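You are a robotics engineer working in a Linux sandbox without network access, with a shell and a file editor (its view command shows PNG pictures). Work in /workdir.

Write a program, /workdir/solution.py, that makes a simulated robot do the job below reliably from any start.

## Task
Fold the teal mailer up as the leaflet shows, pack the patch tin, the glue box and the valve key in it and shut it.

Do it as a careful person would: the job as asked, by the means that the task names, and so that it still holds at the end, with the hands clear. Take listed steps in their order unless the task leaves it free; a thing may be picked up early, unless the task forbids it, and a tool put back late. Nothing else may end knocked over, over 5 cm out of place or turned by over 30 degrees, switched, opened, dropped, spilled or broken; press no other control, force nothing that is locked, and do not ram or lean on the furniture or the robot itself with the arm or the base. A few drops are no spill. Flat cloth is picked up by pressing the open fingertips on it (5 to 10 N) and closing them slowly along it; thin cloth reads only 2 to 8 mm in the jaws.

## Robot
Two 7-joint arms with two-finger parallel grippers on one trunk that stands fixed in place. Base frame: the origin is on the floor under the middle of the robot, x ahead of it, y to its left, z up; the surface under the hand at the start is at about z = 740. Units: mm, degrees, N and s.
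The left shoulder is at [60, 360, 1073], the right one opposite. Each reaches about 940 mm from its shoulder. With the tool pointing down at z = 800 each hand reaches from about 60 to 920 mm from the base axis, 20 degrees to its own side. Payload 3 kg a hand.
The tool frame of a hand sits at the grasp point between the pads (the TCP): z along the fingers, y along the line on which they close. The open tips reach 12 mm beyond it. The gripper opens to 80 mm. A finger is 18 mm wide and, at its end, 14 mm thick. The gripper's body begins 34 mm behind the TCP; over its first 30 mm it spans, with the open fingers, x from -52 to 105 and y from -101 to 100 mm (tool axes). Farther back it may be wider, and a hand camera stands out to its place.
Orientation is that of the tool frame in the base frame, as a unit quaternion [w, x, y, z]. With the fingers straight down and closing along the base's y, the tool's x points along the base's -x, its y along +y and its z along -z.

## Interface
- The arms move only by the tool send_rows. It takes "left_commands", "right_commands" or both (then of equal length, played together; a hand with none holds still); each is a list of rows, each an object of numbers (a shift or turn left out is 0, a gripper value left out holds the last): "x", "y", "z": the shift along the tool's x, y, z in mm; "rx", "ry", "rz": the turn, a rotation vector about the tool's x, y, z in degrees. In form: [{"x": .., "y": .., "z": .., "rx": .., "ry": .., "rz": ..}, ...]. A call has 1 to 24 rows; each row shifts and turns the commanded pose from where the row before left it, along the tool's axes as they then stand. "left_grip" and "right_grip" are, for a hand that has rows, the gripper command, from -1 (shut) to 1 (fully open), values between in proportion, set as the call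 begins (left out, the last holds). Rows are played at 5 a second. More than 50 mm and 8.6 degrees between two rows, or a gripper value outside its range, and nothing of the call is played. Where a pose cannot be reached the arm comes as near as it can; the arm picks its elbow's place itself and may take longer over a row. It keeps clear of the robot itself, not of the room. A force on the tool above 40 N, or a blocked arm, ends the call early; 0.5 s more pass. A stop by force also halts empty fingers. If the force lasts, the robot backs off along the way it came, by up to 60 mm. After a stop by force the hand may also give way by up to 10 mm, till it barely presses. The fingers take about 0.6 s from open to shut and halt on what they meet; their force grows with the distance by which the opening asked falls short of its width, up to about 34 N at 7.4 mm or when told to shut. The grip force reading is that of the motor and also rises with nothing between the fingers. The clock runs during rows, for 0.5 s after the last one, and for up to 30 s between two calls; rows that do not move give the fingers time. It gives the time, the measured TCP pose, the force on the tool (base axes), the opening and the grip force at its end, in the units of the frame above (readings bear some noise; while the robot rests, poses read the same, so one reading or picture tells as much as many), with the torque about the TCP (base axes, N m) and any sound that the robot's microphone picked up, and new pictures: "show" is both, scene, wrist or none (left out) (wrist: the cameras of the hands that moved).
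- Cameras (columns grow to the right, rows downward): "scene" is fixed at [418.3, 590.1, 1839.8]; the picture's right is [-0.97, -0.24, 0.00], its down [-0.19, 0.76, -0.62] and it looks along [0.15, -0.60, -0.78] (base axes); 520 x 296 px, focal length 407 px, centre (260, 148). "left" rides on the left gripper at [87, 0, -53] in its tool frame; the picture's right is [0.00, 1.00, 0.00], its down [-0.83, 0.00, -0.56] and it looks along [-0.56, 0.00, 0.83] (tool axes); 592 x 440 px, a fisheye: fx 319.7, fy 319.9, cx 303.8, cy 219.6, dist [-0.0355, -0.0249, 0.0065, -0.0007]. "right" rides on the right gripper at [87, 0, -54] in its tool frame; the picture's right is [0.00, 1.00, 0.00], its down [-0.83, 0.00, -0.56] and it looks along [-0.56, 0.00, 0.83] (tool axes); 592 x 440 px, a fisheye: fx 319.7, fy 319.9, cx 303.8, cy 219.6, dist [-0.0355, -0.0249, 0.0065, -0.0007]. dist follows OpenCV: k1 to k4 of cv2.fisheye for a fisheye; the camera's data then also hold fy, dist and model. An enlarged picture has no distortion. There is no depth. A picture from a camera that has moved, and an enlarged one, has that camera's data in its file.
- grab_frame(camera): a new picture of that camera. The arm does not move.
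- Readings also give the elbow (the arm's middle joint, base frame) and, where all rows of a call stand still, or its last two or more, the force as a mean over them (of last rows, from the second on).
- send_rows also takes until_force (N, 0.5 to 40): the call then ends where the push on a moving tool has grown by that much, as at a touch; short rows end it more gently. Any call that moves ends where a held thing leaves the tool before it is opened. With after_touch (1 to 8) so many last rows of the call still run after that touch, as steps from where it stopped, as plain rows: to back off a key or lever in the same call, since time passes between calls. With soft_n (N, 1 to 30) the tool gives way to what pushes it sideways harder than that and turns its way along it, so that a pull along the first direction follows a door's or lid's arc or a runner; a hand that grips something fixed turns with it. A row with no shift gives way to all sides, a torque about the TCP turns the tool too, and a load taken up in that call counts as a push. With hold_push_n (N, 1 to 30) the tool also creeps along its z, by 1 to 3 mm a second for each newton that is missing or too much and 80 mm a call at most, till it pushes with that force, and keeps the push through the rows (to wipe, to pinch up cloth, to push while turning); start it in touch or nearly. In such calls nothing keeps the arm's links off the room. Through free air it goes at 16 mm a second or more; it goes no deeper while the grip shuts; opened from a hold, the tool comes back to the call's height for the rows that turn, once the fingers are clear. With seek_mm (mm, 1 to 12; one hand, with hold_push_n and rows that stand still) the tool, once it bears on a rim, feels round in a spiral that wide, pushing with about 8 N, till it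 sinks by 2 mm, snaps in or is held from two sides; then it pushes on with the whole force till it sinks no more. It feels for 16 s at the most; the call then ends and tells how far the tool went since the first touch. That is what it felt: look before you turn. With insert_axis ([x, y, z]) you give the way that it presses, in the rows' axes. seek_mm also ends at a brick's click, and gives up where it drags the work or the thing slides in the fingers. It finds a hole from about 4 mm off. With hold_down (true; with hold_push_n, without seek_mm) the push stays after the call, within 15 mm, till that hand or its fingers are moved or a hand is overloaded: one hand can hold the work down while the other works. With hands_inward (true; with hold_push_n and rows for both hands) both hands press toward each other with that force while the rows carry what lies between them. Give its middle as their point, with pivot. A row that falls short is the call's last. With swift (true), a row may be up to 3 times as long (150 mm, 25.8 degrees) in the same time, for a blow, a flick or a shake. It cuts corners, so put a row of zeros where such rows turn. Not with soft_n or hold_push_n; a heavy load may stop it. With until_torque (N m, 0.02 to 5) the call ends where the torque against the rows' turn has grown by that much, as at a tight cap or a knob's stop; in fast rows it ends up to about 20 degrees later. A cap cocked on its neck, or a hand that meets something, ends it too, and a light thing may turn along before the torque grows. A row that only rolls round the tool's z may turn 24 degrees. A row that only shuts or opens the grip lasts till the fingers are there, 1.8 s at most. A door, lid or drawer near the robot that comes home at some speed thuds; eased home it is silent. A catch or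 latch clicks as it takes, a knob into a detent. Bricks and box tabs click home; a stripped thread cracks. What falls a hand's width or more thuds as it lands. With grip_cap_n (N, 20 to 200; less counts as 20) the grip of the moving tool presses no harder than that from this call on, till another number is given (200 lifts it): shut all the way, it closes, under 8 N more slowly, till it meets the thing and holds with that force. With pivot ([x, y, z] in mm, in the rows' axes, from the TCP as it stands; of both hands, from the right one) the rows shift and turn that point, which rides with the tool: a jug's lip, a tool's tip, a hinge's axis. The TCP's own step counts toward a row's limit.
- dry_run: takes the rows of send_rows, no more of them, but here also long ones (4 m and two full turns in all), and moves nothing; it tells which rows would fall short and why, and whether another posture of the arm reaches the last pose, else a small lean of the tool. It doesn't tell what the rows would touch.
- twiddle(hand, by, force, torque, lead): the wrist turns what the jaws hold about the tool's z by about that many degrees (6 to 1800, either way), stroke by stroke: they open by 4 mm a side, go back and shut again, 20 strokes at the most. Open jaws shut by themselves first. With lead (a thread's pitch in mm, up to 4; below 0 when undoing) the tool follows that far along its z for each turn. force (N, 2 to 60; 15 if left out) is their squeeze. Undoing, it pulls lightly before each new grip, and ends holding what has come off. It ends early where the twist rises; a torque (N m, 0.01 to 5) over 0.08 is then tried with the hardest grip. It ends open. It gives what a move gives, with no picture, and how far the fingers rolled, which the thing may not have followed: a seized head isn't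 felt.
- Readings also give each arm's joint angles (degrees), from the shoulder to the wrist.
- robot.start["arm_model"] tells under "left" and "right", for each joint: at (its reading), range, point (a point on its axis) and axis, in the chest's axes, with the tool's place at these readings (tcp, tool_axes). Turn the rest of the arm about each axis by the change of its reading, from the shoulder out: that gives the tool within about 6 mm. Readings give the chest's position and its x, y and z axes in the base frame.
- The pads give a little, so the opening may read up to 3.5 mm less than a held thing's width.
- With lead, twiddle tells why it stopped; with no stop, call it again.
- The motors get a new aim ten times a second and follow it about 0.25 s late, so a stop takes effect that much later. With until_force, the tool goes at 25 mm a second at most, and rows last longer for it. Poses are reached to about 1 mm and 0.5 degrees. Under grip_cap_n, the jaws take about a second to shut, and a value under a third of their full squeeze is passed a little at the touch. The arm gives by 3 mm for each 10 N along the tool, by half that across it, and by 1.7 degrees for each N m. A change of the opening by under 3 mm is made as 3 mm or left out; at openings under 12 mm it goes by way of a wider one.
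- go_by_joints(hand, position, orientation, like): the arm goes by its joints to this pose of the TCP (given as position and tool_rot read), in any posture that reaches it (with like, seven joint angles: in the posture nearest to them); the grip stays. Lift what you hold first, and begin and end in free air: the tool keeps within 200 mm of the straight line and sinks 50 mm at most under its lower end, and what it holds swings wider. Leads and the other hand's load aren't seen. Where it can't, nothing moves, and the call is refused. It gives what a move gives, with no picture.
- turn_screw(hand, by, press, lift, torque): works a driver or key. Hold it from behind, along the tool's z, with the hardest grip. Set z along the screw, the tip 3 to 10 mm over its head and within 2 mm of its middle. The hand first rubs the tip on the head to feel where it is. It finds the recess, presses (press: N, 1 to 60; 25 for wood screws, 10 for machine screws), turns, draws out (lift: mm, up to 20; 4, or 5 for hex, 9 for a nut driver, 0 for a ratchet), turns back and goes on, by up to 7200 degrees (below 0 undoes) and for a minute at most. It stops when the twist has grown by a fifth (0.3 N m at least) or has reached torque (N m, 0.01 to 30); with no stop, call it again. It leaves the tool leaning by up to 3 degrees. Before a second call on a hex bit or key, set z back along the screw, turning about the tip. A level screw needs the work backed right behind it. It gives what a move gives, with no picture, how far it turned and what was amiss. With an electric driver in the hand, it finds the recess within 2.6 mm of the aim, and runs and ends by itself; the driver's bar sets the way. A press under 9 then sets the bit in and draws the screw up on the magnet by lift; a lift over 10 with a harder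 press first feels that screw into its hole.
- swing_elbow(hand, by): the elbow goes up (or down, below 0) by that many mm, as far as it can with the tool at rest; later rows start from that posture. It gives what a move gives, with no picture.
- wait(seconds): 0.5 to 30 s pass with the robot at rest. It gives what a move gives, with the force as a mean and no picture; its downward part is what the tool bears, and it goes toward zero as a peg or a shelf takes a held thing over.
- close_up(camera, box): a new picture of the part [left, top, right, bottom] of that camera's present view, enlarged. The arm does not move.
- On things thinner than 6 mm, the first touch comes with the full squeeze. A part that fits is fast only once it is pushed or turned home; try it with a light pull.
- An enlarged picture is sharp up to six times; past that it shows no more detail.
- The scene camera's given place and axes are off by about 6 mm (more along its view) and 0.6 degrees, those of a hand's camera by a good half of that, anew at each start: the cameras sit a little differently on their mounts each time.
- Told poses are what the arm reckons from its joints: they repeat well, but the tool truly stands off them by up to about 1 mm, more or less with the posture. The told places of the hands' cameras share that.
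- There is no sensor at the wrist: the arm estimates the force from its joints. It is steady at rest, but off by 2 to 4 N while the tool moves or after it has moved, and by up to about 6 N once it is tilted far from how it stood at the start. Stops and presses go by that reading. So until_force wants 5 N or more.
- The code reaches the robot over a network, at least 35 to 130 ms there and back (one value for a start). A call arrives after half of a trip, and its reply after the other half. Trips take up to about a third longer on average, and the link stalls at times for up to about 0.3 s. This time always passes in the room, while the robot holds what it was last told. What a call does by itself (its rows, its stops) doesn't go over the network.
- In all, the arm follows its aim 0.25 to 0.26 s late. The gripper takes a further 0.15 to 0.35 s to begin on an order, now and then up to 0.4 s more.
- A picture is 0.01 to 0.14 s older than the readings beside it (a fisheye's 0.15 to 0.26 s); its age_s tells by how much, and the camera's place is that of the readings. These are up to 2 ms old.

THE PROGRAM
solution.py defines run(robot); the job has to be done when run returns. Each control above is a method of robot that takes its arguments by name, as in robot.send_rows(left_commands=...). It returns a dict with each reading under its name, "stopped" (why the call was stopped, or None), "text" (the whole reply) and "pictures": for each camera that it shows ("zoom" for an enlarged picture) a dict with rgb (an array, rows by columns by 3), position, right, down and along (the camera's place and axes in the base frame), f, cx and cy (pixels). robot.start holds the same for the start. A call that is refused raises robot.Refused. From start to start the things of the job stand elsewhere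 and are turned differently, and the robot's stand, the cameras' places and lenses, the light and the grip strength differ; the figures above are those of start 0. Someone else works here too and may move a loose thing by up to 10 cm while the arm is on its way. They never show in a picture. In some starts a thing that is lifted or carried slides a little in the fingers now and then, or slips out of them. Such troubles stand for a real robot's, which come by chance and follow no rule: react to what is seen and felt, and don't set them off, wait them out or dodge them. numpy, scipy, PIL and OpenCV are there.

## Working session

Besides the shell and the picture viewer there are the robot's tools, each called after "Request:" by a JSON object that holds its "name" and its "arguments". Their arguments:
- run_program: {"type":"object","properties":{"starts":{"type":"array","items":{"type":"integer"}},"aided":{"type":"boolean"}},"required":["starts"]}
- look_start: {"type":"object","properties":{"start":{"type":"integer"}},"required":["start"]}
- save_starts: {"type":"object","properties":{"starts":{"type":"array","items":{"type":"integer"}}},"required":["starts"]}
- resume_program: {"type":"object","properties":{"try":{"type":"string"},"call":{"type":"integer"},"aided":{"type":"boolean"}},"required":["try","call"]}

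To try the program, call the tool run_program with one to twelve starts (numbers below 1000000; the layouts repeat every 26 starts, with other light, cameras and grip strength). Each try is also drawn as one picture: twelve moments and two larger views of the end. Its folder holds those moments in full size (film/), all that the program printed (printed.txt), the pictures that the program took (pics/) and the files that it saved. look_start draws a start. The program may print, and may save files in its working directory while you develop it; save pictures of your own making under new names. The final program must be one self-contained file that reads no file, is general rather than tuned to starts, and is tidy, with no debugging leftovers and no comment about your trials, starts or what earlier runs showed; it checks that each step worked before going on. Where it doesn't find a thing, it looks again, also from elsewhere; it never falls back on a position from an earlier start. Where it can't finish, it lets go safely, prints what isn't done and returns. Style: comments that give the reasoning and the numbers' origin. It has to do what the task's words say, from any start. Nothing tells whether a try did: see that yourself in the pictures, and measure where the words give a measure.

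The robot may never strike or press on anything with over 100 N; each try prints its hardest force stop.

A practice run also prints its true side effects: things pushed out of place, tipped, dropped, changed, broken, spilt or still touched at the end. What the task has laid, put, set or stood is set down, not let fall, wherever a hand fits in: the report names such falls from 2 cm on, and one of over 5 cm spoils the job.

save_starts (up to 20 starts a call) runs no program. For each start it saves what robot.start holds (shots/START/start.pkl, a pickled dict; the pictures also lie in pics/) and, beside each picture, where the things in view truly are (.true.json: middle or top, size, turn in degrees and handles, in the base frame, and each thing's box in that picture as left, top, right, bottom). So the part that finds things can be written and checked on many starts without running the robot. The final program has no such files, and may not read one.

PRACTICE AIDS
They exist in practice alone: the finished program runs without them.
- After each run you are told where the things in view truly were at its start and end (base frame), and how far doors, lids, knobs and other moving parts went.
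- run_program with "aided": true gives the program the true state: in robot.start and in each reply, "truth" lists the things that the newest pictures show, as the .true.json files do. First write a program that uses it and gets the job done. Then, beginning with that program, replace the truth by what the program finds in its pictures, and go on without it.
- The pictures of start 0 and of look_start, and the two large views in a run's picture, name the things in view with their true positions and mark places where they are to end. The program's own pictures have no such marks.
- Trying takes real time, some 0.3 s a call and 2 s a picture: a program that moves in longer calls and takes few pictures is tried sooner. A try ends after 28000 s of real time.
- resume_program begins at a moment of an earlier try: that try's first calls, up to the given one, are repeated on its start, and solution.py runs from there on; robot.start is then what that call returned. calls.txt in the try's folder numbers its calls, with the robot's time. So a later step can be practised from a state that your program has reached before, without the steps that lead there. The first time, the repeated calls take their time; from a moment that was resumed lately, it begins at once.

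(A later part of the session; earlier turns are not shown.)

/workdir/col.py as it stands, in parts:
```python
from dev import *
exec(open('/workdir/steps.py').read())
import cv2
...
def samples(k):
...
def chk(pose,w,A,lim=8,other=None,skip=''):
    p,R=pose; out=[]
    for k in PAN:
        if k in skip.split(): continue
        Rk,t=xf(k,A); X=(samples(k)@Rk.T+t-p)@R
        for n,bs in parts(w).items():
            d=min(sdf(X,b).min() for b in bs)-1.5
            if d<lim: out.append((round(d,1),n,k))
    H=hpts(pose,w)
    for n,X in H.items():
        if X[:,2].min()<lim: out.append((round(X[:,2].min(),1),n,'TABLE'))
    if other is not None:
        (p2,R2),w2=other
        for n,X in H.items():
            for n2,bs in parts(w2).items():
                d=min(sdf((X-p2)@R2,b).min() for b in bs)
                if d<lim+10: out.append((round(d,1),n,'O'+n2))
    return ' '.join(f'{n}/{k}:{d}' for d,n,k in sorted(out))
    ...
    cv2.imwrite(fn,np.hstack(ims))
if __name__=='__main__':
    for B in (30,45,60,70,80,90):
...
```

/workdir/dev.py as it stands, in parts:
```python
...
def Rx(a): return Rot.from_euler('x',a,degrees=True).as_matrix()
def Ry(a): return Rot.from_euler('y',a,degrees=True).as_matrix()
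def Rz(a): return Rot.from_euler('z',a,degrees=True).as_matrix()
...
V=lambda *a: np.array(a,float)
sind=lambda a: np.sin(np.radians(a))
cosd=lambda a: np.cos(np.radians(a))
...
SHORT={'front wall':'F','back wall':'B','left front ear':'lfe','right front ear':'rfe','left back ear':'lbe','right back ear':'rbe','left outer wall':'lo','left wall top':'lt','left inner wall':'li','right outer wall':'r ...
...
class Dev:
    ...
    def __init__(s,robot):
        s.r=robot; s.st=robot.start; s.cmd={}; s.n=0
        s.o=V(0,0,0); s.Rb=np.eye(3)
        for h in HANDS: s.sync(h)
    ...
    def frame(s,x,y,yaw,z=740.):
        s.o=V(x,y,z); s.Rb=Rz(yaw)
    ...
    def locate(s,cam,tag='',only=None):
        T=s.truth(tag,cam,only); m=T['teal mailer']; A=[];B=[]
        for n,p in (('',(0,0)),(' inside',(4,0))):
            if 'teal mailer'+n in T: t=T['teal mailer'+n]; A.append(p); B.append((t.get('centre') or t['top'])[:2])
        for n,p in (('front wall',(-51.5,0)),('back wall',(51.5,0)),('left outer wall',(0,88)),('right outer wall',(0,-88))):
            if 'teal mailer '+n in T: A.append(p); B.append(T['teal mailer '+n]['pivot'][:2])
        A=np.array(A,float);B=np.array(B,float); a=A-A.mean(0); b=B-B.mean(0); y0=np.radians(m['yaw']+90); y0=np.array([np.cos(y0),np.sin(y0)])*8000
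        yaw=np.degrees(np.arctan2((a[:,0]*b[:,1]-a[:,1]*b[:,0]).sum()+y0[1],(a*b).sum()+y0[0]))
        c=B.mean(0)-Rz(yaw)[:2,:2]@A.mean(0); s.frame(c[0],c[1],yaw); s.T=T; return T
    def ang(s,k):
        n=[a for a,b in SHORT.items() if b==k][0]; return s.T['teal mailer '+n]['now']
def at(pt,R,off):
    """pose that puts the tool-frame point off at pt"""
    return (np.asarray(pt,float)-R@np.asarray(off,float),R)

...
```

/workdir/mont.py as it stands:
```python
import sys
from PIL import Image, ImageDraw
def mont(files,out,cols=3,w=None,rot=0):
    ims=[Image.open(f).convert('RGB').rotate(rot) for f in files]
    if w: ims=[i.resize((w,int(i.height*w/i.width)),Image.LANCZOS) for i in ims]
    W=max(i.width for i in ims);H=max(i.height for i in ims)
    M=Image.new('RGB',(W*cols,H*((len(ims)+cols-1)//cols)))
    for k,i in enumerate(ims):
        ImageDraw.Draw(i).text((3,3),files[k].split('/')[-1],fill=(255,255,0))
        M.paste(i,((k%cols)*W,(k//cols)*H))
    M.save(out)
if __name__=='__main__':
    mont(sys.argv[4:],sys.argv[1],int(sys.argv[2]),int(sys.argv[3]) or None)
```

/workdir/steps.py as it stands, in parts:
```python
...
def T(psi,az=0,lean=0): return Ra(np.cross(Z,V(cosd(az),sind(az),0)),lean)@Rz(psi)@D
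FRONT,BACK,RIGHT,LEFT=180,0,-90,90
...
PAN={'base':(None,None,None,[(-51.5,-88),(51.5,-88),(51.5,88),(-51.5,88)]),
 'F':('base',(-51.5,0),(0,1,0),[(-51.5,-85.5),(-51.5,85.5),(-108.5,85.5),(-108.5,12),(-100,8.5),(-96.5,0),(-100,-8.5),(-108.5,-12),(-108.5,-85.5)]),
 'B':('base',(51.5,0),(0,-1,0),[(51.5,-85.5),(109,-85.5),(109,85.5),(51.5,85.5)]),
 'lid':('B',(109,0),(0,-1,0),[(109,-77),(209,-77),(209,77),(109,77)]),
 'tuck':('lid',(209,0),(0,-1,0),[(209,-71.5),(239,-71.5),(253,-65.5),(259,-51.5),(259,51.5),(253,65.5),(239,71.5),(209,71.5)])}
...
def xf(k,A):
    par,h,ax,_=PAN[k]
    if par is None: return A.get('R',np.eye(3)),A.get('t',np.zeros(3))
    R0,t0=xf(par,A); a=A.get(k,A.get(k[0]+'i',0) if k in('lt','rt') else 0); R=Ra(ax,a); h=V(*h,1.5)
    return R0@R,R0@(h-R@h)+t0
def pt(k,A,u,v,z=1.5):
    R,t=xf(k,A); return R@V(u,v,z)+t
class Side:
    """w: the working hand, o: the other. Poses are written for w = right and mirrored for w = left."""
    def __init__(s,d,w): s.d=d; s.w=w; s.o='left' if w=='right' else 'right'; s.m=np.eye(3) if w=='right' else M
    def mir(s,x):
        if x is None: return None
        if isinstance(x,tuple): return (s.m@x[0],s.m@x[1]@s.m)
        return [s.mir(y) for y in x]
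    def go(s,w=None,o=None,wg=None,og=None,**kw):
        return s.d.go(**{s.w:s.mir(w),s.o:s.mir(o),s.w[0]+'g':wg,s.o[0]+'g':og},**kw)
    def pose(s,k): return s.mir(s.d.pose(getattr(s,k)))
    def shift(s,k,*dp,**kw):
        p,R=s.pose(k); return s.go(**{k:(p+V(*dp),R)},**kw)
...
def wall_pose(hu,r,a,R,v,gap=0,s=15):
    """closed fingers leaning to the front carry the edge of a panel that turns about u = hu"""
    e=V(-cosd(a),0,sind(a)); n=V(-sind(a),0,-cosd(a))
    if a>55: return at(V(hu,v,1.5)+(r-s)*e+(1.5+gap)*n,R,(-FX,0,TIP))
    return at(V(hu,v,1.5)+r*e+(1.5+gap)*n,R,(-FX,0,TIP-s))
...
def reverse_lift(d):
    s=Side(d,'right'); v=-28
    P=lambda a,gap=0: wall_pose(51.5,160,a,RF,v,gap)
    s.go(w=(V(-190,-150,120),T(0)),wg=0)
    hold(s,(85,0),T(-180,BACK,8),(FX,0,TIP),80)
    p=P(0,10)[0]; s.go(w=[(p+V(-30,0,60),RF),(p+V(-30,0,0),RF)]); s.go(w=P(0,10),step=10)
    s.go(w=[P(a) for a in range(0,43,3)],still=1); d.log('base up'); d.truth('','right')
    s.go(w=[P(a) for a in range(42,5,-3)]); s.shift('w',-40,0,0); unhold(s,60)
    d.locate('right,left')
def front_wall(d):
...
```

Request:
{"name": "resume_program", "arguments": {"try": "035_start15", "call": 107, "aided": true}}

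```text
start 15: the program ran to its end; ended at 220 s after 67 calls; force stops 0; side effects: rk box front is still touched; picture: runs/036_start15/film.png
truly, at the start (base frame, mm): teal mailer middle [571.0, 50.0, 742.0], turned -90.0 degrees; patch tin middle [810.0, 338.0, 748.0], turned 35.0 degrees; teal mailer inside top [575.0, 50.0, 743.0], turned -90.0 degrees; glue box middle [575.0, -290.0, 748.0], turned 49.0 degrees; valve key middle [660.0, -222.0, 748.0], turned -101.0 degrees; teal mailer left inner wall middle [573.0, 232.0, 742.0], turned to -0.0 degrees (shut 90.0, open 0.0); teal mailer left wall top middle [573.0, 200.0, 742.0], turned to -0.0 degrees (shut 90.0, open 0.0); teal mailer left outer wall middle [572.0, 168.0, 742.0], turned to 0.0 degrees (shut 90.0, open 0.0); teal mailer left back ear middle [651.0, 157.0, 741.0], turned to 0.0 degrees (shut 90.0, open 0.0); teal mailer right inner wall middle [570.0, -131.0, 742.0], turned to -0.0 degrees (shut 90.0, open 0.0); teal mailer left front ear middle [493.0, 159.0, 742.0], turned to 0.0 degrees (shut 90.0, open 0.0); teal mailer right wall top middle [570.0, -99.0, 742.0], turned to -0.0 degrees (shut 90.0, open 0.0); teal mailer left lid wing middle [732.0, 147.0, 741.0], turned to 0.0 degrees (shut 90.0, open 0.0); teal mailer right outer wall middle [570.0, -67.0, 742.0], turned to 0.0 degrees (shut 90.0, open 0.0); teal mailer right front ear middle [491.0, -56.0, 742.0], turned to 0.0 degrees (shut 90.0, open 0.0); teal mailer right back ear middle [649.0, -58.0, 741.0], turned to -0.0 degrees (shut 90.0, open 0.0)
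truly, at the end (base frame, mm): teal mailer middle [524.0, 1.0, 742.0], turned -88.0 degrees; patch tin middle [810.0, 338.0, 748.0], turned 35.0 degrees; teal mailer inside top [528.0, 1.0, 743.0], turned -88.0 degrees; glue box middle [510.0, -324.0, 748.0], turned 47.0 degrees; valve key middle [660.0, -222.0, 748.0], turned -101.0 degrees; teal mailer right inner wall middle [527.0, -100.0, 806.0], turned to 69.7 degrees (shut 90.0, open 0.0); teal mailer left front ear middle [466.0, 107.0, 769.0], turned to -4.9 degrees (shut 90.0, open 0.0); teal mailer front wall middle [471.0, 0.0, 770.0], turned to 88.1 degrees (shut 90.0, open 0.0); teal mailer right wall top middle [528.0, -124.0, 790.0], turned to 32.7 degrees (shut 90.0, open 0.0); teal mailer right front ear middle [496.0, -87.0, 770.0], turned to 84.7 degrees (shut 90.0, open 0.0); teal mailer left outer wall middle [520.0, 119.0, 742.0], turned to 0.5 degrees (shut 90.0, open 0.0); teal mailer right back ear middle [570.0, -87.0, 776.0], turned to 76.8 degrees (shut 90.0, open 0.0); teal mailer right outer wall middle [527.0, -105.0, 764.0], turned to 50.5 degrees (shut 90.0, open 0.0); teal mailer right lid wing middle [612.0, -94.0, 843.0], turned to 0.2 degrees (shut 90.0, open 0.0); teal mailer left wall top middle [519.0, 151.0, 742.0], turned to 1.2 degrees (shut 90.0, open 0.0); teal mailer lid middle [609.0, 4.0, 843.0], turned to 15.7 degrees (shut 90.0, open 0.0)
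truly, parts that move: teal mailer left inner wall turns from 90 (shut) to 0 (open) degrees: -0 at the start, -0 to 0.1 on the way, 0.1 at the end; teal mailer left wall top turns from 90 (shut) to 0 (open) degrees: -0 at the start, -0.1 to 2.3 on the way, 1.2 at the end; teal mailer left outer wall turns from 90 (shut) to 0 (open) degrees: 0 at the start, 0 to 2.7 on the way, 0.5 at the end; teal mailer left back ear turns from 90 (shut) to 0 (open) degrees: 0 at the start, -1.4 to 0 on the way, -1.2 at the end; teal mailer right inner wall turns from 90 (shut) to 0 (open) degrees: -0 at the start, -0 to 115 on the way, 69.7 at the end; teal mailer left front ear turns from 90 (shut) to 0 (open) degrees: 0 at the start, -4.9 to 0 on the way, -4.9 at the end; teal mailer right wall top turns from 90 (shut) to 0 (open) degrees: -0 at the start, -0 to 63.3 on the way, 32.7 at the end; teal mailer left lid wing turns from 90 (shut) to 0 (open) degrees: 0 at the start, 0 to 0 on the way, 0 at the end
rbe=86.4 lo=0.8 lt=1.3 ro=84.3 rt=7.0 ri=6.1
   T[44]  ([524.0, 1.0, 742.0], -88.0, 0) F=88.1 B=62.4 lfe=-4.9 rfe=82.2 lbe=-1.2 lo=0.7 lt=1.3 rt=1.3 ri=1.4
@ 44
[47 202s] outer 90: L p[-52.9  61.3  46.8] e[0.5 0.2 0.3] F[ 0.6 -0.4  4.1] w3.1/38.0 R p[  -4.6 -127.6  109.9] e[0.4 0.2 0.4] F[-0.1 -2.4 -0.3] w45.6/0.0
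   T[48]  ([524.0, 2.0, 742.0], -88.0, 0) F=88.0 lfe=-4.9 rfe=89.0 lbe=-1.2 rbe=87.5 lo=0.7 lt=1.3 ro=86.2 rt=5.7 ri=5.1
[49 206s] rolled: L p[-52.8  60.5  46.6] e[ 0.6 -0.5  0.1] F[ 1.2 -2.   3.7] w3.1/37.9 R p[ -5.4 -84.8  41.2] e[-0.4  1.2  1.8] F[-0.1 -0.6  2.8] w45.9/0.6
   T[50]  ([524.0, 1.0, 742.0], -88.0, 0) F=88.1 B=62.7 lfe=-4.9 rfe=89.2 rbe=88.2 lo=0.6 lt=1.2 ro=87.6 rt=63.2 ri=81.7
[52 209s] down: L p[-53.4  60.3  46.6] e[ 0.1 -0.8  0.1] F[-0.3 -5.6  4.8] w3.1/37.9 R p[ -4.4 -83.7  38.6] e[0.6 1.3 2.4] F[-0.5  2.   2.6] w15.3/14.0
   T[53]  ([523.0, 0.0, 742.0], -88.0, 0) F=88.2 B=62.9 lfe=-4.9 rfe=89.4 rbe=89.3 lo=0.6 lt=1.2 ro=89.5 rt=55.5 ri=113.2
[54 210s] palm 18: L p[-53.3  60.5  46.7] e[ 0.1 -0.6  0.2] F[-2.4 -4.8  7.2] w3.1/37.8 R p[ -4.3 -83.5  38.3] e[0.7 1.5 8.1] F[-4.3 -1.3 18.7] w15.3/14.5
   T[55]  ([523.0, 0.0, 742.0], -88.0, 0) F=88.3 B=63.1 lfe=-4.9 rfe=89.4 rbe=89.3 lo=0.6 lt=1.2 ro=89.5 rt=55.1 ri=113.7
[56 212s] palm 14: L p[-53.3  60.5  46.7] e[ 0.1 -0.6  0.2] F[  2.2 -10.3   2. ] w3.1/37.6 R p[ -3.6 -83.4  35.1] e[1.4 1.6 8.9] F[-2.4 -1.6 19.6] w15.3/14.9
   T[57]  ([523.0, 0.0, 742.0], -88.0, 0) F=88.3 B=63.3 lfe=-4.9 rfe=89.4 rbe=89.4 lo=0.6 lt=1.2 ro=89.6 rt=55.2 ri=114.3
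[58 213s] palm 11: L p[-53.3  60.5  46.7] e[ 0.1 -0.6  0.2] F[-2.3 -4.1  9.7] w3.1/37.6 R p[ -3.6 -83.3  32.1] e[1.4 1.7 8.9] F[-0.6 -1.1 19.5] w15.6/14.5
   T[59]  ([523.0, 0.0, 741.0], -88.0, 0) F=88.4 B=63.5 lfe=-4.9 rfe=89.5 rbe=89.5 lo=0.6 lt=1.2 ro=89.7 rt=55.5 ri=114.7
[60 214s] palm 8: L p[-53.4  60.6  46.7] e[-0.  -0.5  0.2] F[-2.1 -2.7  7.1] w3.1/38.3 R p[ -3.4 -81.9  30.7] e[ 1.6  3.1 10.5] F[ 1.1  3.5 20.1] w18.7/27.3
   T[61]  ([523.0, 0.0, 741.0], -88.0, 0) F=88.3 B=63.7 lfe=-4.9 rfe=89.4 rbe=89.1 lo=0.6 lt=1.2 ro=89.4 rt=50.8 ri=114.8
[62 216s] click: L p[-53.4  60.5  46.7] e[-0.  -0.6  0.2] F[-0.7 -4.7  5.5] w3.1/37.9 R p[ -3.4 -82.   30.6] e[ 1.6  3.  10.4] F[-0.4  2.4 22.1] w18.4/37.8
   T[64]  ([523.0, 0.0, 741.0], -88.0, 0) F=88.3 B=63.8 lfe=-4.9 rfe=89.4 rbe=89.1 lo=0.6 lt=1.2 ro=89.4 rt=51.6 ri=114.6
   T[67]  ([524.0, 1.0, 742.0], -88.0, 0) F=88.2 lfe=-4.9 rfe=84.7 rbe=76.9 lt=1.2 ro=50.5 rt=32.7 ri=69.7 lid=15.7
@ 67
```

```bash
cd /workdir && head -12 runs/036_start15/printed.txt | cut -c1-200; cd runs/036_start15/pics; f=$(ls *png | tail -4); python ../../../mont.py ../../../pics/m.png 2 0 $f
```

```text
   T[2]  ([524.0, 0.0, 742.0], -88.0, 0) F=87.9 B=68.0 lfe=-4.9 rfe=82.2 lbe=-1.4 rbe=51.2
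   T[4] 0 ([524.0, 1.0, 741.0], -88.0, 0) B=67.9 rbe=51.2 rw=-0.4
   T[7] above ([524.0, 1.0, 742.0], -88.0, 0) B=67.7 rbe=51.2 rw=-0.4
   T[10] side ([524.0, 1.0, 742.0], -88.0, 0) rbe=51.2 rw=-0.4
   T[13] in ([524.0, 1.0, 742.0], -88.0, 0) rbe=51.2 rw=0.2
   T[16] 50 ([524.0, 1.0, 741.0], -88.0, 0) B=67.4 rbe=70.2 rw=0.2
   T[19] 80 ([524.0, 1.0, 742.0], -88.0, 0) B=67.2 rbe=98.6 rw=0.2
   T[22] 110 ([524.0, 1.0, 742.0], -88.0, 0) B=62.9 rbe=127.3 rw=0.2
   T[25] 140 ([524.0, 1.0, 742.0], -88.0, 0) B=62.4 rbe=148.7 lid=15.8 rw=0.2
   T[29]  ([523.0, 0.0, 741.0], -88.0, 0) F=87.9 B=61.8 lfe=-4.9 lbe=-1.4 rbe=76.8
   T[31] rolled ([523.0, 3.0, 752.0], -88.0, 5) F=87.9 B=61.9 lfe=-4.9 lbe=-1.3 rbe=76.8 lo=2.7 lt=2.3
   T[35] under ([523.0, 4.0, 751.0], -88.0, 5) F=87.9 B=61.9 lfe=-4.9 rfe=82.1 lbe=-1.2 lo=2.7 lt=2.0
```

View /workdir/pics/m.png

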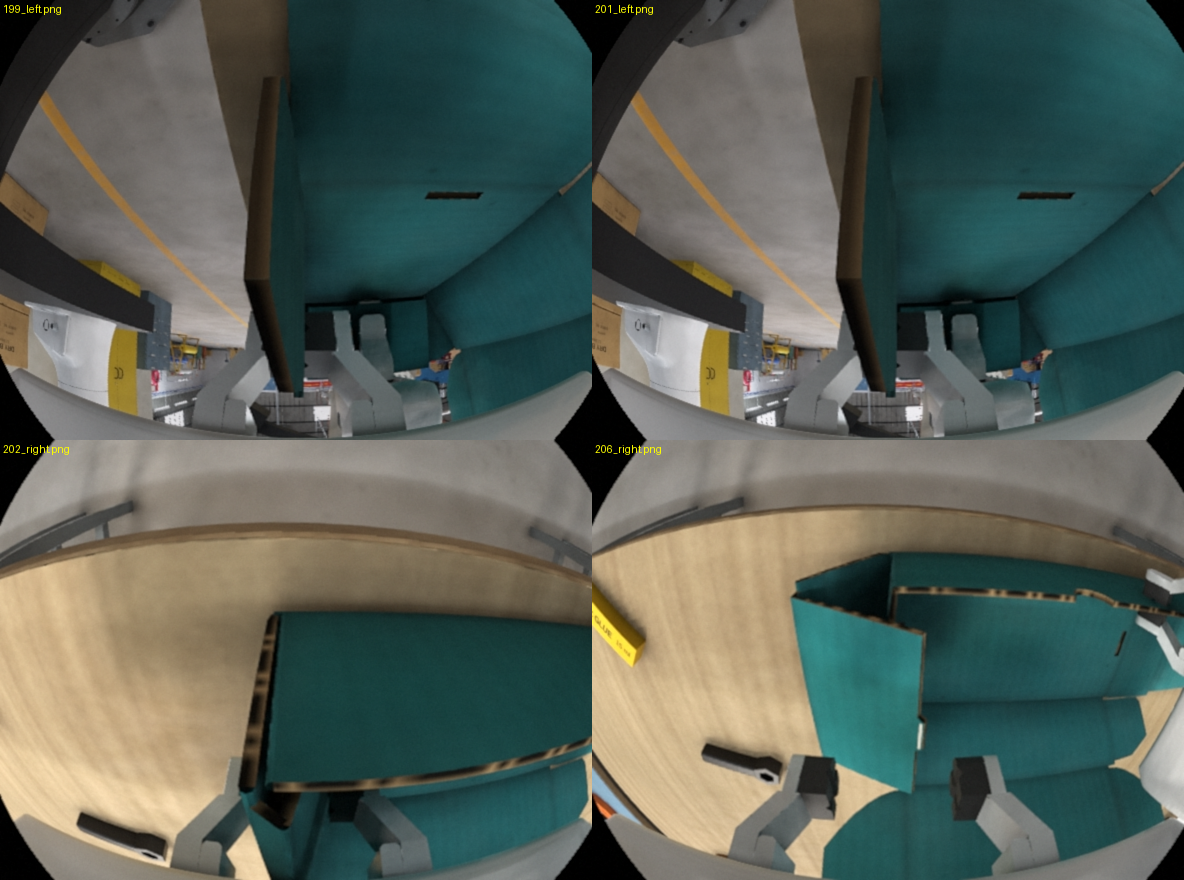

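```bash
cd /workdir && python - <<'E'
s=open('steps.py').read()
head=s[:s.index('class Side:')]
open('geo.py','w').write(head)
E
cat > st2.py <<'E'
class Side:
    """w: the working hand, o: the other. Poses are written for w = right and mirrored for w = left."""
    def __init__(s,d,w): s.d=d; s.w=w; s.o='left' if w=='right' else 'right'; s.m=np.eye(3) if w=='right' else M; s.c=w[0]
    def mir(s,x):
        if x is None: return None
        if isinstance(x,tuple): return (s.m@x[0],s.m@x[1]@s.m)
        return [s.mir(y) for y in x]
    def go(s,w=None,o=None,wg=None,og=None,**kw):
        return s.d.go(**{s.w:s.mir(w),s.o:s.mir(o),s.w[0]+'g':wg,s.o[0]+'g':og},**kw)
    def pose(s,k): return s.mir(s.d.pose(getattr(s,k)))
    def shift(s,k,*dp,**kw):
        p,R=s.pose(k); return s.go(**{k:(p+V(*dp),R)},**kw)
    def via(s,k,P,g=None):
        """turn the hand beside the box, where nothing is in the way of its 200 mm wide body"""
        sg=-1 if k=='w' else 1; p,R=s.pose(k); c=V(-50,sg*255,max(170,min(p[2],P[0][2])))
        a,b=(spin(X,-sg) for X in (R,P[1])); n=int(abs(b-a)//60)+1
        path=[(V(p[0],sg*max(sg*p[1],215),max(p[2],110)),R)]+[(c,T(a+(b-a)*i/n)) for i in range(1,n)]+[(c,P[1]),P]
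        s.go(**{k:path,k+'g':g},step=45,turn=8.4)
def spin(R,sg):
    """the hand's turn about the vertical, within the range of its wrist (sg: +1 right arm)"""
    Q=R@D; a=np.degrees(np.arctan2(Q[1,0]-Q[0,1],Q[0,0]+Q[1,1]))
    return sg*((sg*a+115)%360-115)
def off(P,*dp): return (P[0]+V(*dp),P[1])
def about(P,c,R): return (c+R@(P[0]-c),R@P[1])
def span(a,b,step): return np.linspace(a,b,int(np.ceil(abs(b-a)/step))+1)
def hold(s,pt,R,o,w,press=7,z0=8):
    s.go(o=at(V(*pt,45),R,o),og=w); s.go(o=at(V(*pt,z0),R,o),step=15)
    s.go(o=[at(V(*pt,z),R,o) for z in list(np.arange(z0-3,4.5,-3))+[4,3,3,2,0]+list(np.linspace(-2,3-press,3))],still=1,retry=2); s.d.log('hold',[s.o])
def unhold(s,up=45):
    s.shift('o',0,0,16,step=6); s.shift('o',0,0,up-6)
def drag(d,x,y,yaw,psi=-180):
    s=Side(d,'right')
    for k in range(3):
        dp=d.Rb.T@(V(x,y,740)-d.o); dy=yaw-np.degrees(np.arctan2(d.Rb[1,0],d.Rb[0,0]))
        if np.linalg.norm(dp)<4 and abs(dy)<2: return
        R=T(psi); hold(s,(0,0),R,(0,0,TIP),80,7)
        p0,R0=d.meas('left'); p,_=d.pose('left')
        d.go(left=(p+dp,Rz(dy)@R),step=6,turn=3,still=1)
        e=p0+dp-d.meas('left')[0]; e[2]=0
        d.go(left=(p+dp+e,Rz(dy)@R),step=3,still=1); d.log('drag',['left'])
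        q=d.meas('left')[0]; d.go(left=(V(q[0],q[1],TIP+6),Rz(dy)@R),step=4); s.shift('o',0,0,60)
        d.locate('left')
def wall_pose(hu,r,a,R,v,gap=0,s=15):
    """closed fingers leaning to the front carry the edge of a panel that turns about u = hu"""
    e=V(-cosd(a),0,sind(a)); n=V(-sind(a),0,-cosd(a))
    if a>55: return at(V(hu,v,1.5)+(r-s)*e+(1.5+gap)*n,R,(-FX,0,TIP))
    return at(V(hu,v,1.5)+r*e+(1.5+gap)*n,R,(-FX,0,TIP-s))
RF=T(0,FRONT,35)
def reverse_lift(d):
    s=Side(d,'right'); v=-28
    P=lambda a,gap=0: wall_pose(51.5,160,a,RF,v,gap)
    s.go(w=(V(-190,-150,120),T(0)),wg=0)
    hold(s,(85,0),T(-180,BACK,8),(FX,0,TIP),80,9)
    p=P(0,10)[0]; s.go(w=[(p+V(-30,0,60),RF),(p+V(-30,0,0),RF)]); s.go(w=P(0,10),step=10)
    s.go(w=[P(a) for a in range(0,43,3)],still=1); d.log('base up'); d.truth('','right')
    s.go(w=[P(a) for a in range(42,5,-3)]); s.shift('w',-40,0,0); unhold(s,60)
    d.A['B']=14; d.locate('right,left')
def front_wall(d):
    s=Side(d,'right'); v=-40
    hold(s,(22,22),T(-180,BACK,11),(FX,0,TIP),80,9,z0=14); d.locate('right')
    P=lambda a,gap=0: wall_pose(-51.5,57,a,RF,v,gap,np.interp(a,(110,150),(15,20)))
    p=P(0,10)[0]; s.go(w=(p+V(-30,0,0),RF)); s.go(w=P(0,10),step=10); d.free='F lfe rfe'
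    s.go(w=[P(a) for a in range(0,136,8)]+[P(a) for a in range(132,157,4)],still=1); d.log('F 156'); d.truth('','right')
    s.go(w=[P(a) for a in range(159,175,3)],still=1); d.log('F 174'); d.truth('','right')
    s.go(w=[P(a) for a in range(168,70,-8)]); d.A['F']=85; d.free=''; s.shift('w',-30,0,0); s.shift('w',0,-60,100); unhold(s,100); d.locate('right,left')
RB=T(-90,RIGHT,45)
def lid_pose(a,gap=0,r=180):
    e=V(cosd(a),0,sind(a)); n=V(sind(a),0,-cosd(a)); sl=np.interp(a,(60,100),(15,22))
    pts=np.array([(x,y,z) for y in (-FY,FY) for x,z in ((FX,TIP-sl),(FX,TIP),(-FX,TIP))])@RB.T
    p=V(51.5,-71.5,1.5)+r*e; p[1]-=(RB@V(FX,0,TIP-sl))[1]
    return (p+n*(1.5+gap-(pts@n).min()),RB)
RS=T(-90,LEFT,12)
def back_wall(d):
    s=Side(d,'right'); P=lid_pose(15,10)
    s.via('w',(V(P[0][0],-210,130),RB),0)
    s.go(o=[(V(10,30,130),T(-90)),(V(-8,0,120),T(0)),(V(-8,0,80),T(0))]); hold(s,(-8,0),T(0),(0,0,TIP),80,z0=20)
    s.go(w=off(P,0,-45,0)); s.go(w=P,step=15); d.free='lid tuck rw lw B rbe lbe'
    s.go(w=[lid_pose(a) for a in range(20,81,5)]+[lid_pose(a) for a in range(75,29,-5)]); d.A['B']=32; unhold(s,100); d.locate('right')
    s.go(o=(V(0,195,110),RS),og=70); hold(s,(0,197),RS,(FX,0,TIP),70,9)
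    s.go(w=[lid_pose(a) for a in range(35,146,5)],still=1); d.log('B 145'); d.truth('','left')
    s.go(w=[lid_pose(a) for a in range(140,54,-5)]); d.A.update(B=68,lid=4); d.free=''; s.shift('w',0,-90,0); unhold(s,100); d.locate('right,left,scene')
def ear_pose(k,W,a,R,z,rho=33,gap=0,ys=(-FY,FY),give=0):
    """The finger that stands outside the ear pushes it; a free wall gives way."""
    sg=1 if k=='rbe' else -1; A={k:a,PAN[k][0]:W+(give*cosd(a) if not gap else 0)}; Rk,t=xf(k,A); n=Rk[:,2]; up=Rk[:,0]*sg
    pts=np.array([(x,y,TIP) for x in (-FX,FX) for y in ys])@R.T; low=pts[:,2].min()
    pts=np.vstack([pts,pts+np.outer((low+50-z-pts[:,2])/R[2,2],R[:,2])])
    w=np.exp((pts@n-(pts@n).max())/3.); c=w@pts/w.sum()
    p=pt(k,A,sg*51.5,-85-rho)-c; p-=n*(1.5+gap+(pts@n).max()-c@n)
    return p+up*(z-low-p[2])/up[2],R
def back_ear_pose(W,a,w,gap=0):
    az=np.interp(a,(0,100),(-96,-135)) if w else np.interp(a,(40,120),(-115,-150)); R=T(az+180,az,27)
    return ear_pose('rbe',W,a,R,28,np.interp(a,(20,80),(37,33)),gap,(-w/2-FY,-w/2) if w else (-FY,FY),8)
def pinch_pose(F,up=0): return about(at(V(-51.5,56,37+up),T(-90,LEFT,30),(0,0,TIP)),V(-51.5,0,1.5),Ry(F-90))
RFE=T(0,RIGHT,12)
def ears(s):
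    d=s.d; c=s.c; F=d.A['F']; W=d.A['B']
    s.via('o',off(pinch_pose(F),-10,20,70),40); s.go(o=[pinch_pose(F,35),pinch_pose(F)],step=15); d.free='F'; s.go(og=0,still=3)
    s.go(o=pinch_pose(88,-1),turn=4,still=1); d.log('upright',[s.o]); d.A['F']=88; d.free=''
    P=lambda *a: back_ear_pose(W,*a); Q=P(0,50,12)
    s.via('w',off(Q,0,-45,70),50); s.go(w=[off(Q,0,-45,0),Q],step=20); d.free=c+'be'
    s.go(w=[P(a,50) for a in range(0,101,10)]+[P(a,50) for a in range(90,29,-10)]); s.shift('w',0,-45,0); d.A[c+'be']=50; d.free=''; s.shift('w',0,0,90); d.locate(s.w+','+s.o)
    E=lambda a,gap=0: ear_pose('rfe',88,a,RFE,22,28,gap); Q=E(0,12)
    s.go(w=off(Q,-5,-30,80),wg=0); s.go(w=[off(Q,0,0,60),Q],step=25); d.free=c+'fe'
    s.go(w=[E(a) for a in range(0,161,10)]+[E(a) for a in range(150,69,-10)]); d.A[c+'fe']=83; s.shift('w',0,-15,0); d.free=''; s.shift('w',0,-40,70)
    Q=P(48,0,8)
    s.go(w=off(Q,0,-45,70)); s.go(w=[off(Q,5,-35,0),Q],step=20); d.free=c+'be'
    s.go(w=[P(a,0) for a in range(50,151,10)]+[P(a,0) for a in range(140,69,-10)]); d.A[c+'be']=77; s.shift('w',0,-30,0); d.free=''; s.shift('w',-10,-40,90)
    s.go(o=pinch_pose(F,-1),turn=4); s.go(og=40,still=2); d.A['F']=F; s.go(o=pinch_pose(F,45),step=20); s.shift('o',0,40,50); d.locate(s.w+','+s.o+',scene')
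def lid_grip_pose(B,lid,roll=0,out=0):
    """the other hand pinches the lid from its side, across the tuck's crease"""
    A=dict(B=B,lid=lid); R=Ry(90-B-lid)@T(-90,LEFT,55)
    return about(at(pt('lid',A,203,54),R,(0,0,TIP+out)),V(0,88,0),Rx(-roll))
def grip_lid(s,to):
    d=s.d; B,lid=d.A['B'],d.A['lid']
    s.via('o',lid_grip_pose(B,lid,0,70),60); s.go(o=lid_grip_pose(B,lid),step=15); d.free='lid tuck lw rw'; s.go(og=0,still=4); d.log('lid pinch',[s.o])
    s.go(o=[lid_grip_pose(b,lid) for b in span(B,to,3)],still=1); d.A['B']=to; d.free=''; d.log('lid up',[s.o]); d.truth('',s.w+','+s.o)
def drop_lid(s,to):
    d=s.d; d.free='lid tuck lw rw'; s.go(o=[lid_grip_pose(b,d.A['lid']) for b in span(d.A['B'],to,3)]); d.A['B']=to; s.go(og=60,still=2); d.free=''; s.go(o=lid_grip_pose(to,d.A['lid'],0,80),step=25)
def flap_pose(a,gap=0,u=-42):
    e=V(0,-cosd(a),sind(a)); n=V(0,-sind(a),-cosd(a)); h=V(u,-88,1.5)
    if a>45: return at(h+101.5*e+(1.5+gap)*n,RB,(FX,0,TIP))
    return at(h+119.5*e+(1.5+gap)*n,RB,(FX,0,TIP-18))
def flap_up(s):
    d=s.d; c=s.c; G=lambda r: lid_grip_pose(d.A['B'],d.A['lid'],r); d.free=f'{c}o {c}t {c}i lid tuck lw rw'
    Q=at(V(-42,-185,32),RB,(FX,0,TIP))
    s.via('w',off(Q,0,-60,80),0); s.go(o=[G(r) for r in span(0,11,1.5)],still=1); d.truth('rolled',s.w)
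    s.go(w=off(Q,0,-50,0)); s.go(w=Q,step=15); d.truth('under',s.w)
    s.go(w=flap_pose(25),o=G(0),step=6,still=1); d.log('flap 25'); d.truth('',s.w)
    s.go(w=[flap_pose(a) for a in range(30,81,5)]+[flap_pose(a) for a in range(75,29,-5)]); s.shift('w',0,-60,0); d.A[c+'o']=34; d.free=''; s.shift('w',0,0,80); d.locate(s.w)
RW=T(0,RIGHT,8); WW=46
def roll_pose(a,th,gap=0,rho=36):
    A=dict(ro=a,rt=min(th*.6,65),ri=th-min(th*.6,65)); Rk,t=xf('ri',A); n=Rk[:,2]
    if a<82: return at(pt('ri',A,-8,-207.5)-n*(1.5+gap),RW,(0,WW/2+FY,TIP-18.5))
    pts=np.array([(0,y,TIP) for y in (WW/2,WW/2+FY)])@RW.T
    w=np.exp((pts@n-(pts@n).max())/3.); c=w@pts/w.sum()
    return pt('ri',A,-8,-153-rho)-c-n*(1.5+gap+(pts@n).max()-c@n),RW
def roll_wall(s):
    d=s.d; c=s.c; a0=d.A[c+'o']; Q=roll_pose(a0,0,10)
    s.via('w',off(Q,0,-30,70),WW); s.go(w=[off(Q,0,-30,0),Q],step=20); d.free=f'{c}o {c}t {c}i {c}fe {c}be'
    s.go(w=[roll_pose(a,0) for a in span(a0,90,5)]+[roll_pose(91,t) for t in range(10,151,10)],still=1); d.log('rolled'); d.truth('',s.o)
    P=lambda z: at(V(-8,-85,z),T(0),(0,0,TIP))
    s.go(w=P(24),wg=24,step=3,still=1); d.log('down'); d.truth('',s.w)
    s.go(wg=0,still=4); d.log('click'); d.truth('',s.o+','+s.w)
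    s.go(wg=20,still=2); d.truth('eased',s.w); s.go(w=P(10),step=2,still=1); d.log('palm'); d.truth('',s.w)
    s.go(wg=0,still=4); d.log('click'); d.truth('',s.w)
    s.go(wg=40,still=2); d.A.update({c+'o':90,c+'t':90,c+'i':90,c+'fe':90,c+'be':90}); s.shift('w',0,0,90); d.free=''; d.locate(s.w)
E
python - <<'E'
s=open('/workdir/dev.py').read()
s=s.replace("s.r=robot; s.st=robot.start; s.cmd={}; s.n=0","s.r=robot; s.st=robot.start; s.cmd={}; s.n=0; s.A={}; s.free=''")
s=s.replace("s.frame(c[0],c[1],yaw); s.T=T; return T","s.frame(c[0],c[1],yaw); s.T=T\n        s.A.update({k:T['teal mailer '+n]['now'] for n,k in SHORT.items() if 'teal mailer '+n in T}); return T")
open('/workdir/dev.py','w').write(s)
c=open('/workdir/col.py').read()
c=c.replace("exec(open('/workdir/steps.py').read())","exec(open('/workdir/geo.py').read()); exec(open('/workdir/st2.py').read())")
c=c[:c.index("if __name__")]+'''
import inspect
class Mock(Dev):
    def __init__(s,A={},L=(V(0,255,200),T(-90)),R=(V(-50,-255,200),T(0))):
        s.A=dict(A); s.free=''; s.o=V(0,0,0); s.Rb=np.eye(3); s.cmd={'left':L,'right':R}; s.w={'left':80,'right':80}; s.n=0; s.path=[]
    def meas(s,h): return s.pose(h)
    def log(s,*a): pass
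    def truth(s,*a): pass
    def locate(s,*a): pass
    def go(s,left=None,right=None,lg=None,rg=None,**kw):
        W={h:([w] if isinstance(w,tuple) else list(w)) for h,w in (('left',left),('right',right)) if w is not None}; bad={}
        for h,g in (('left',lg),('right',rg)):
            if g is not None: s.w[h]=g
        for h in W:
            o='left' if h=='right' else 'right'
            for P in W[h]:
                p0,R0=s.cmd[h]; rv=Rot.from_matrix(R0.T@P[1]).as_rotvec(); n=int(max(np.linalg.norm(P[0]-p0)/20,np.degrees(np.linalg.norm(rv))/12))+1
                for k in range(1,n+1):
                    Q=(p0+(P[0]-p0)*k/n,R0@Rot.from_rotvec(rv*k/n).as_matrix()); s.path.append({h:Q,o:s.cmd[o]})
                    if s.check:
                      for x in chk(Q,s.w[h],s.A,3,(s.cmd[o],s.w[o]),s.free+' base').split():
                        a,b=x.split(':')
                        if not(a[0]=='f' and a.endswith('TABLE')) and float(b)<(8 if '/O' in a else 3): bad[a]=min(bad.get(a,99),float(b))
                s.cmd[h]=P
        if bad:
            f=[x for x in inspect.stack() if x.function not in('go','shift','via','hold','unhold')][0]; print(f.function,f.lineno,list(W),bad)
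        return True
    check=True
'''
c=c.replace("""        Rk,t=xf(k,A); X=(samples(k)@Rk.T+t-p)@R
""","""        Rk,t=xf(k,A); X=(samples(k)@Rk.T+t-p)@R; X=X[(abs(X[:,0])<120)&(abs(X[:,1])<115)&(X[:,2]<25)]
        if not len(X): continue
""").replace("""    if other is not None:
""","""    if other is not None and np.linalg.norm(other[0][0]-p)<330:
""")
open('/workdir/col.py','w').write(c)
E
cat > t4.py <<'E'
from col import *
d=Mock(dict(B=14),L=(V(85,0,70),T(-180,BACK,8)),R=(V(-160,-28,30),RF)); R,L=Side(d,'right'),Side(d,'left')
front_wall(d); back_wall(d); ears(R); ears(L); grip_lid(L,86); flap_up(L); roll_wall(L); drop_lid(L,80); grip_lid(R,86); flap_up(R); roll_wall(R)
E
time python t4.py
```

```text
front_wall 60 ['left'] {'cam/lid': 0.6}
front_wall 62 ['right'] {'cam/TABLE': -48.9, 'body/TABLE': -0.4}
front_wall 62 ['right'] {'cam/TABLE': -48.9, 'body/TABLE': -0.4}
front_wall 63 ['right'] {'cam/TABLE': -38.9}
front_wall 64 ['right'] {'cam/TABLE': -19.7, 'f-/ro': -4.6}
front_wall 65 ['right'] {'cam/TABLE': -15.9, 'f-/ro': -2.1}
back_wall 77 ['right'] {'body/rw': 0.4}
back_wall 79 ['left'] {'f+/li': -7.5, 'f-/li': -7.3}
ears 100 ['right'] {'body/rw': -6.5}
ears 101 ['right'] {'body/rw': -5.5, 'cam/rfe': -2.4}
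ears 107 ['right'] {'cam/rfe': -0.6}
ears 108 ['left'] {'f+/F': -4.1, 'f-/F': 0.2}
ears 100 ['left'] {'body/lw': -6.5}
ears 101 ['left'] {'body/lw': -5.5, 'cam/lfe': -2.4}
ears 107 ['left'] {'cam/lfe': -0.2}
ears 108 ['right'] {'f-/F': -4.1, 'f+/F': 0.2}
roll_wall 139 ['left'] {'f-/li': -0.0}
roll_wall 139 ['right'] {'f+/ri': -0.0}
real	0m7.962s
user	0m7.683s
sys	0m0.124s
```

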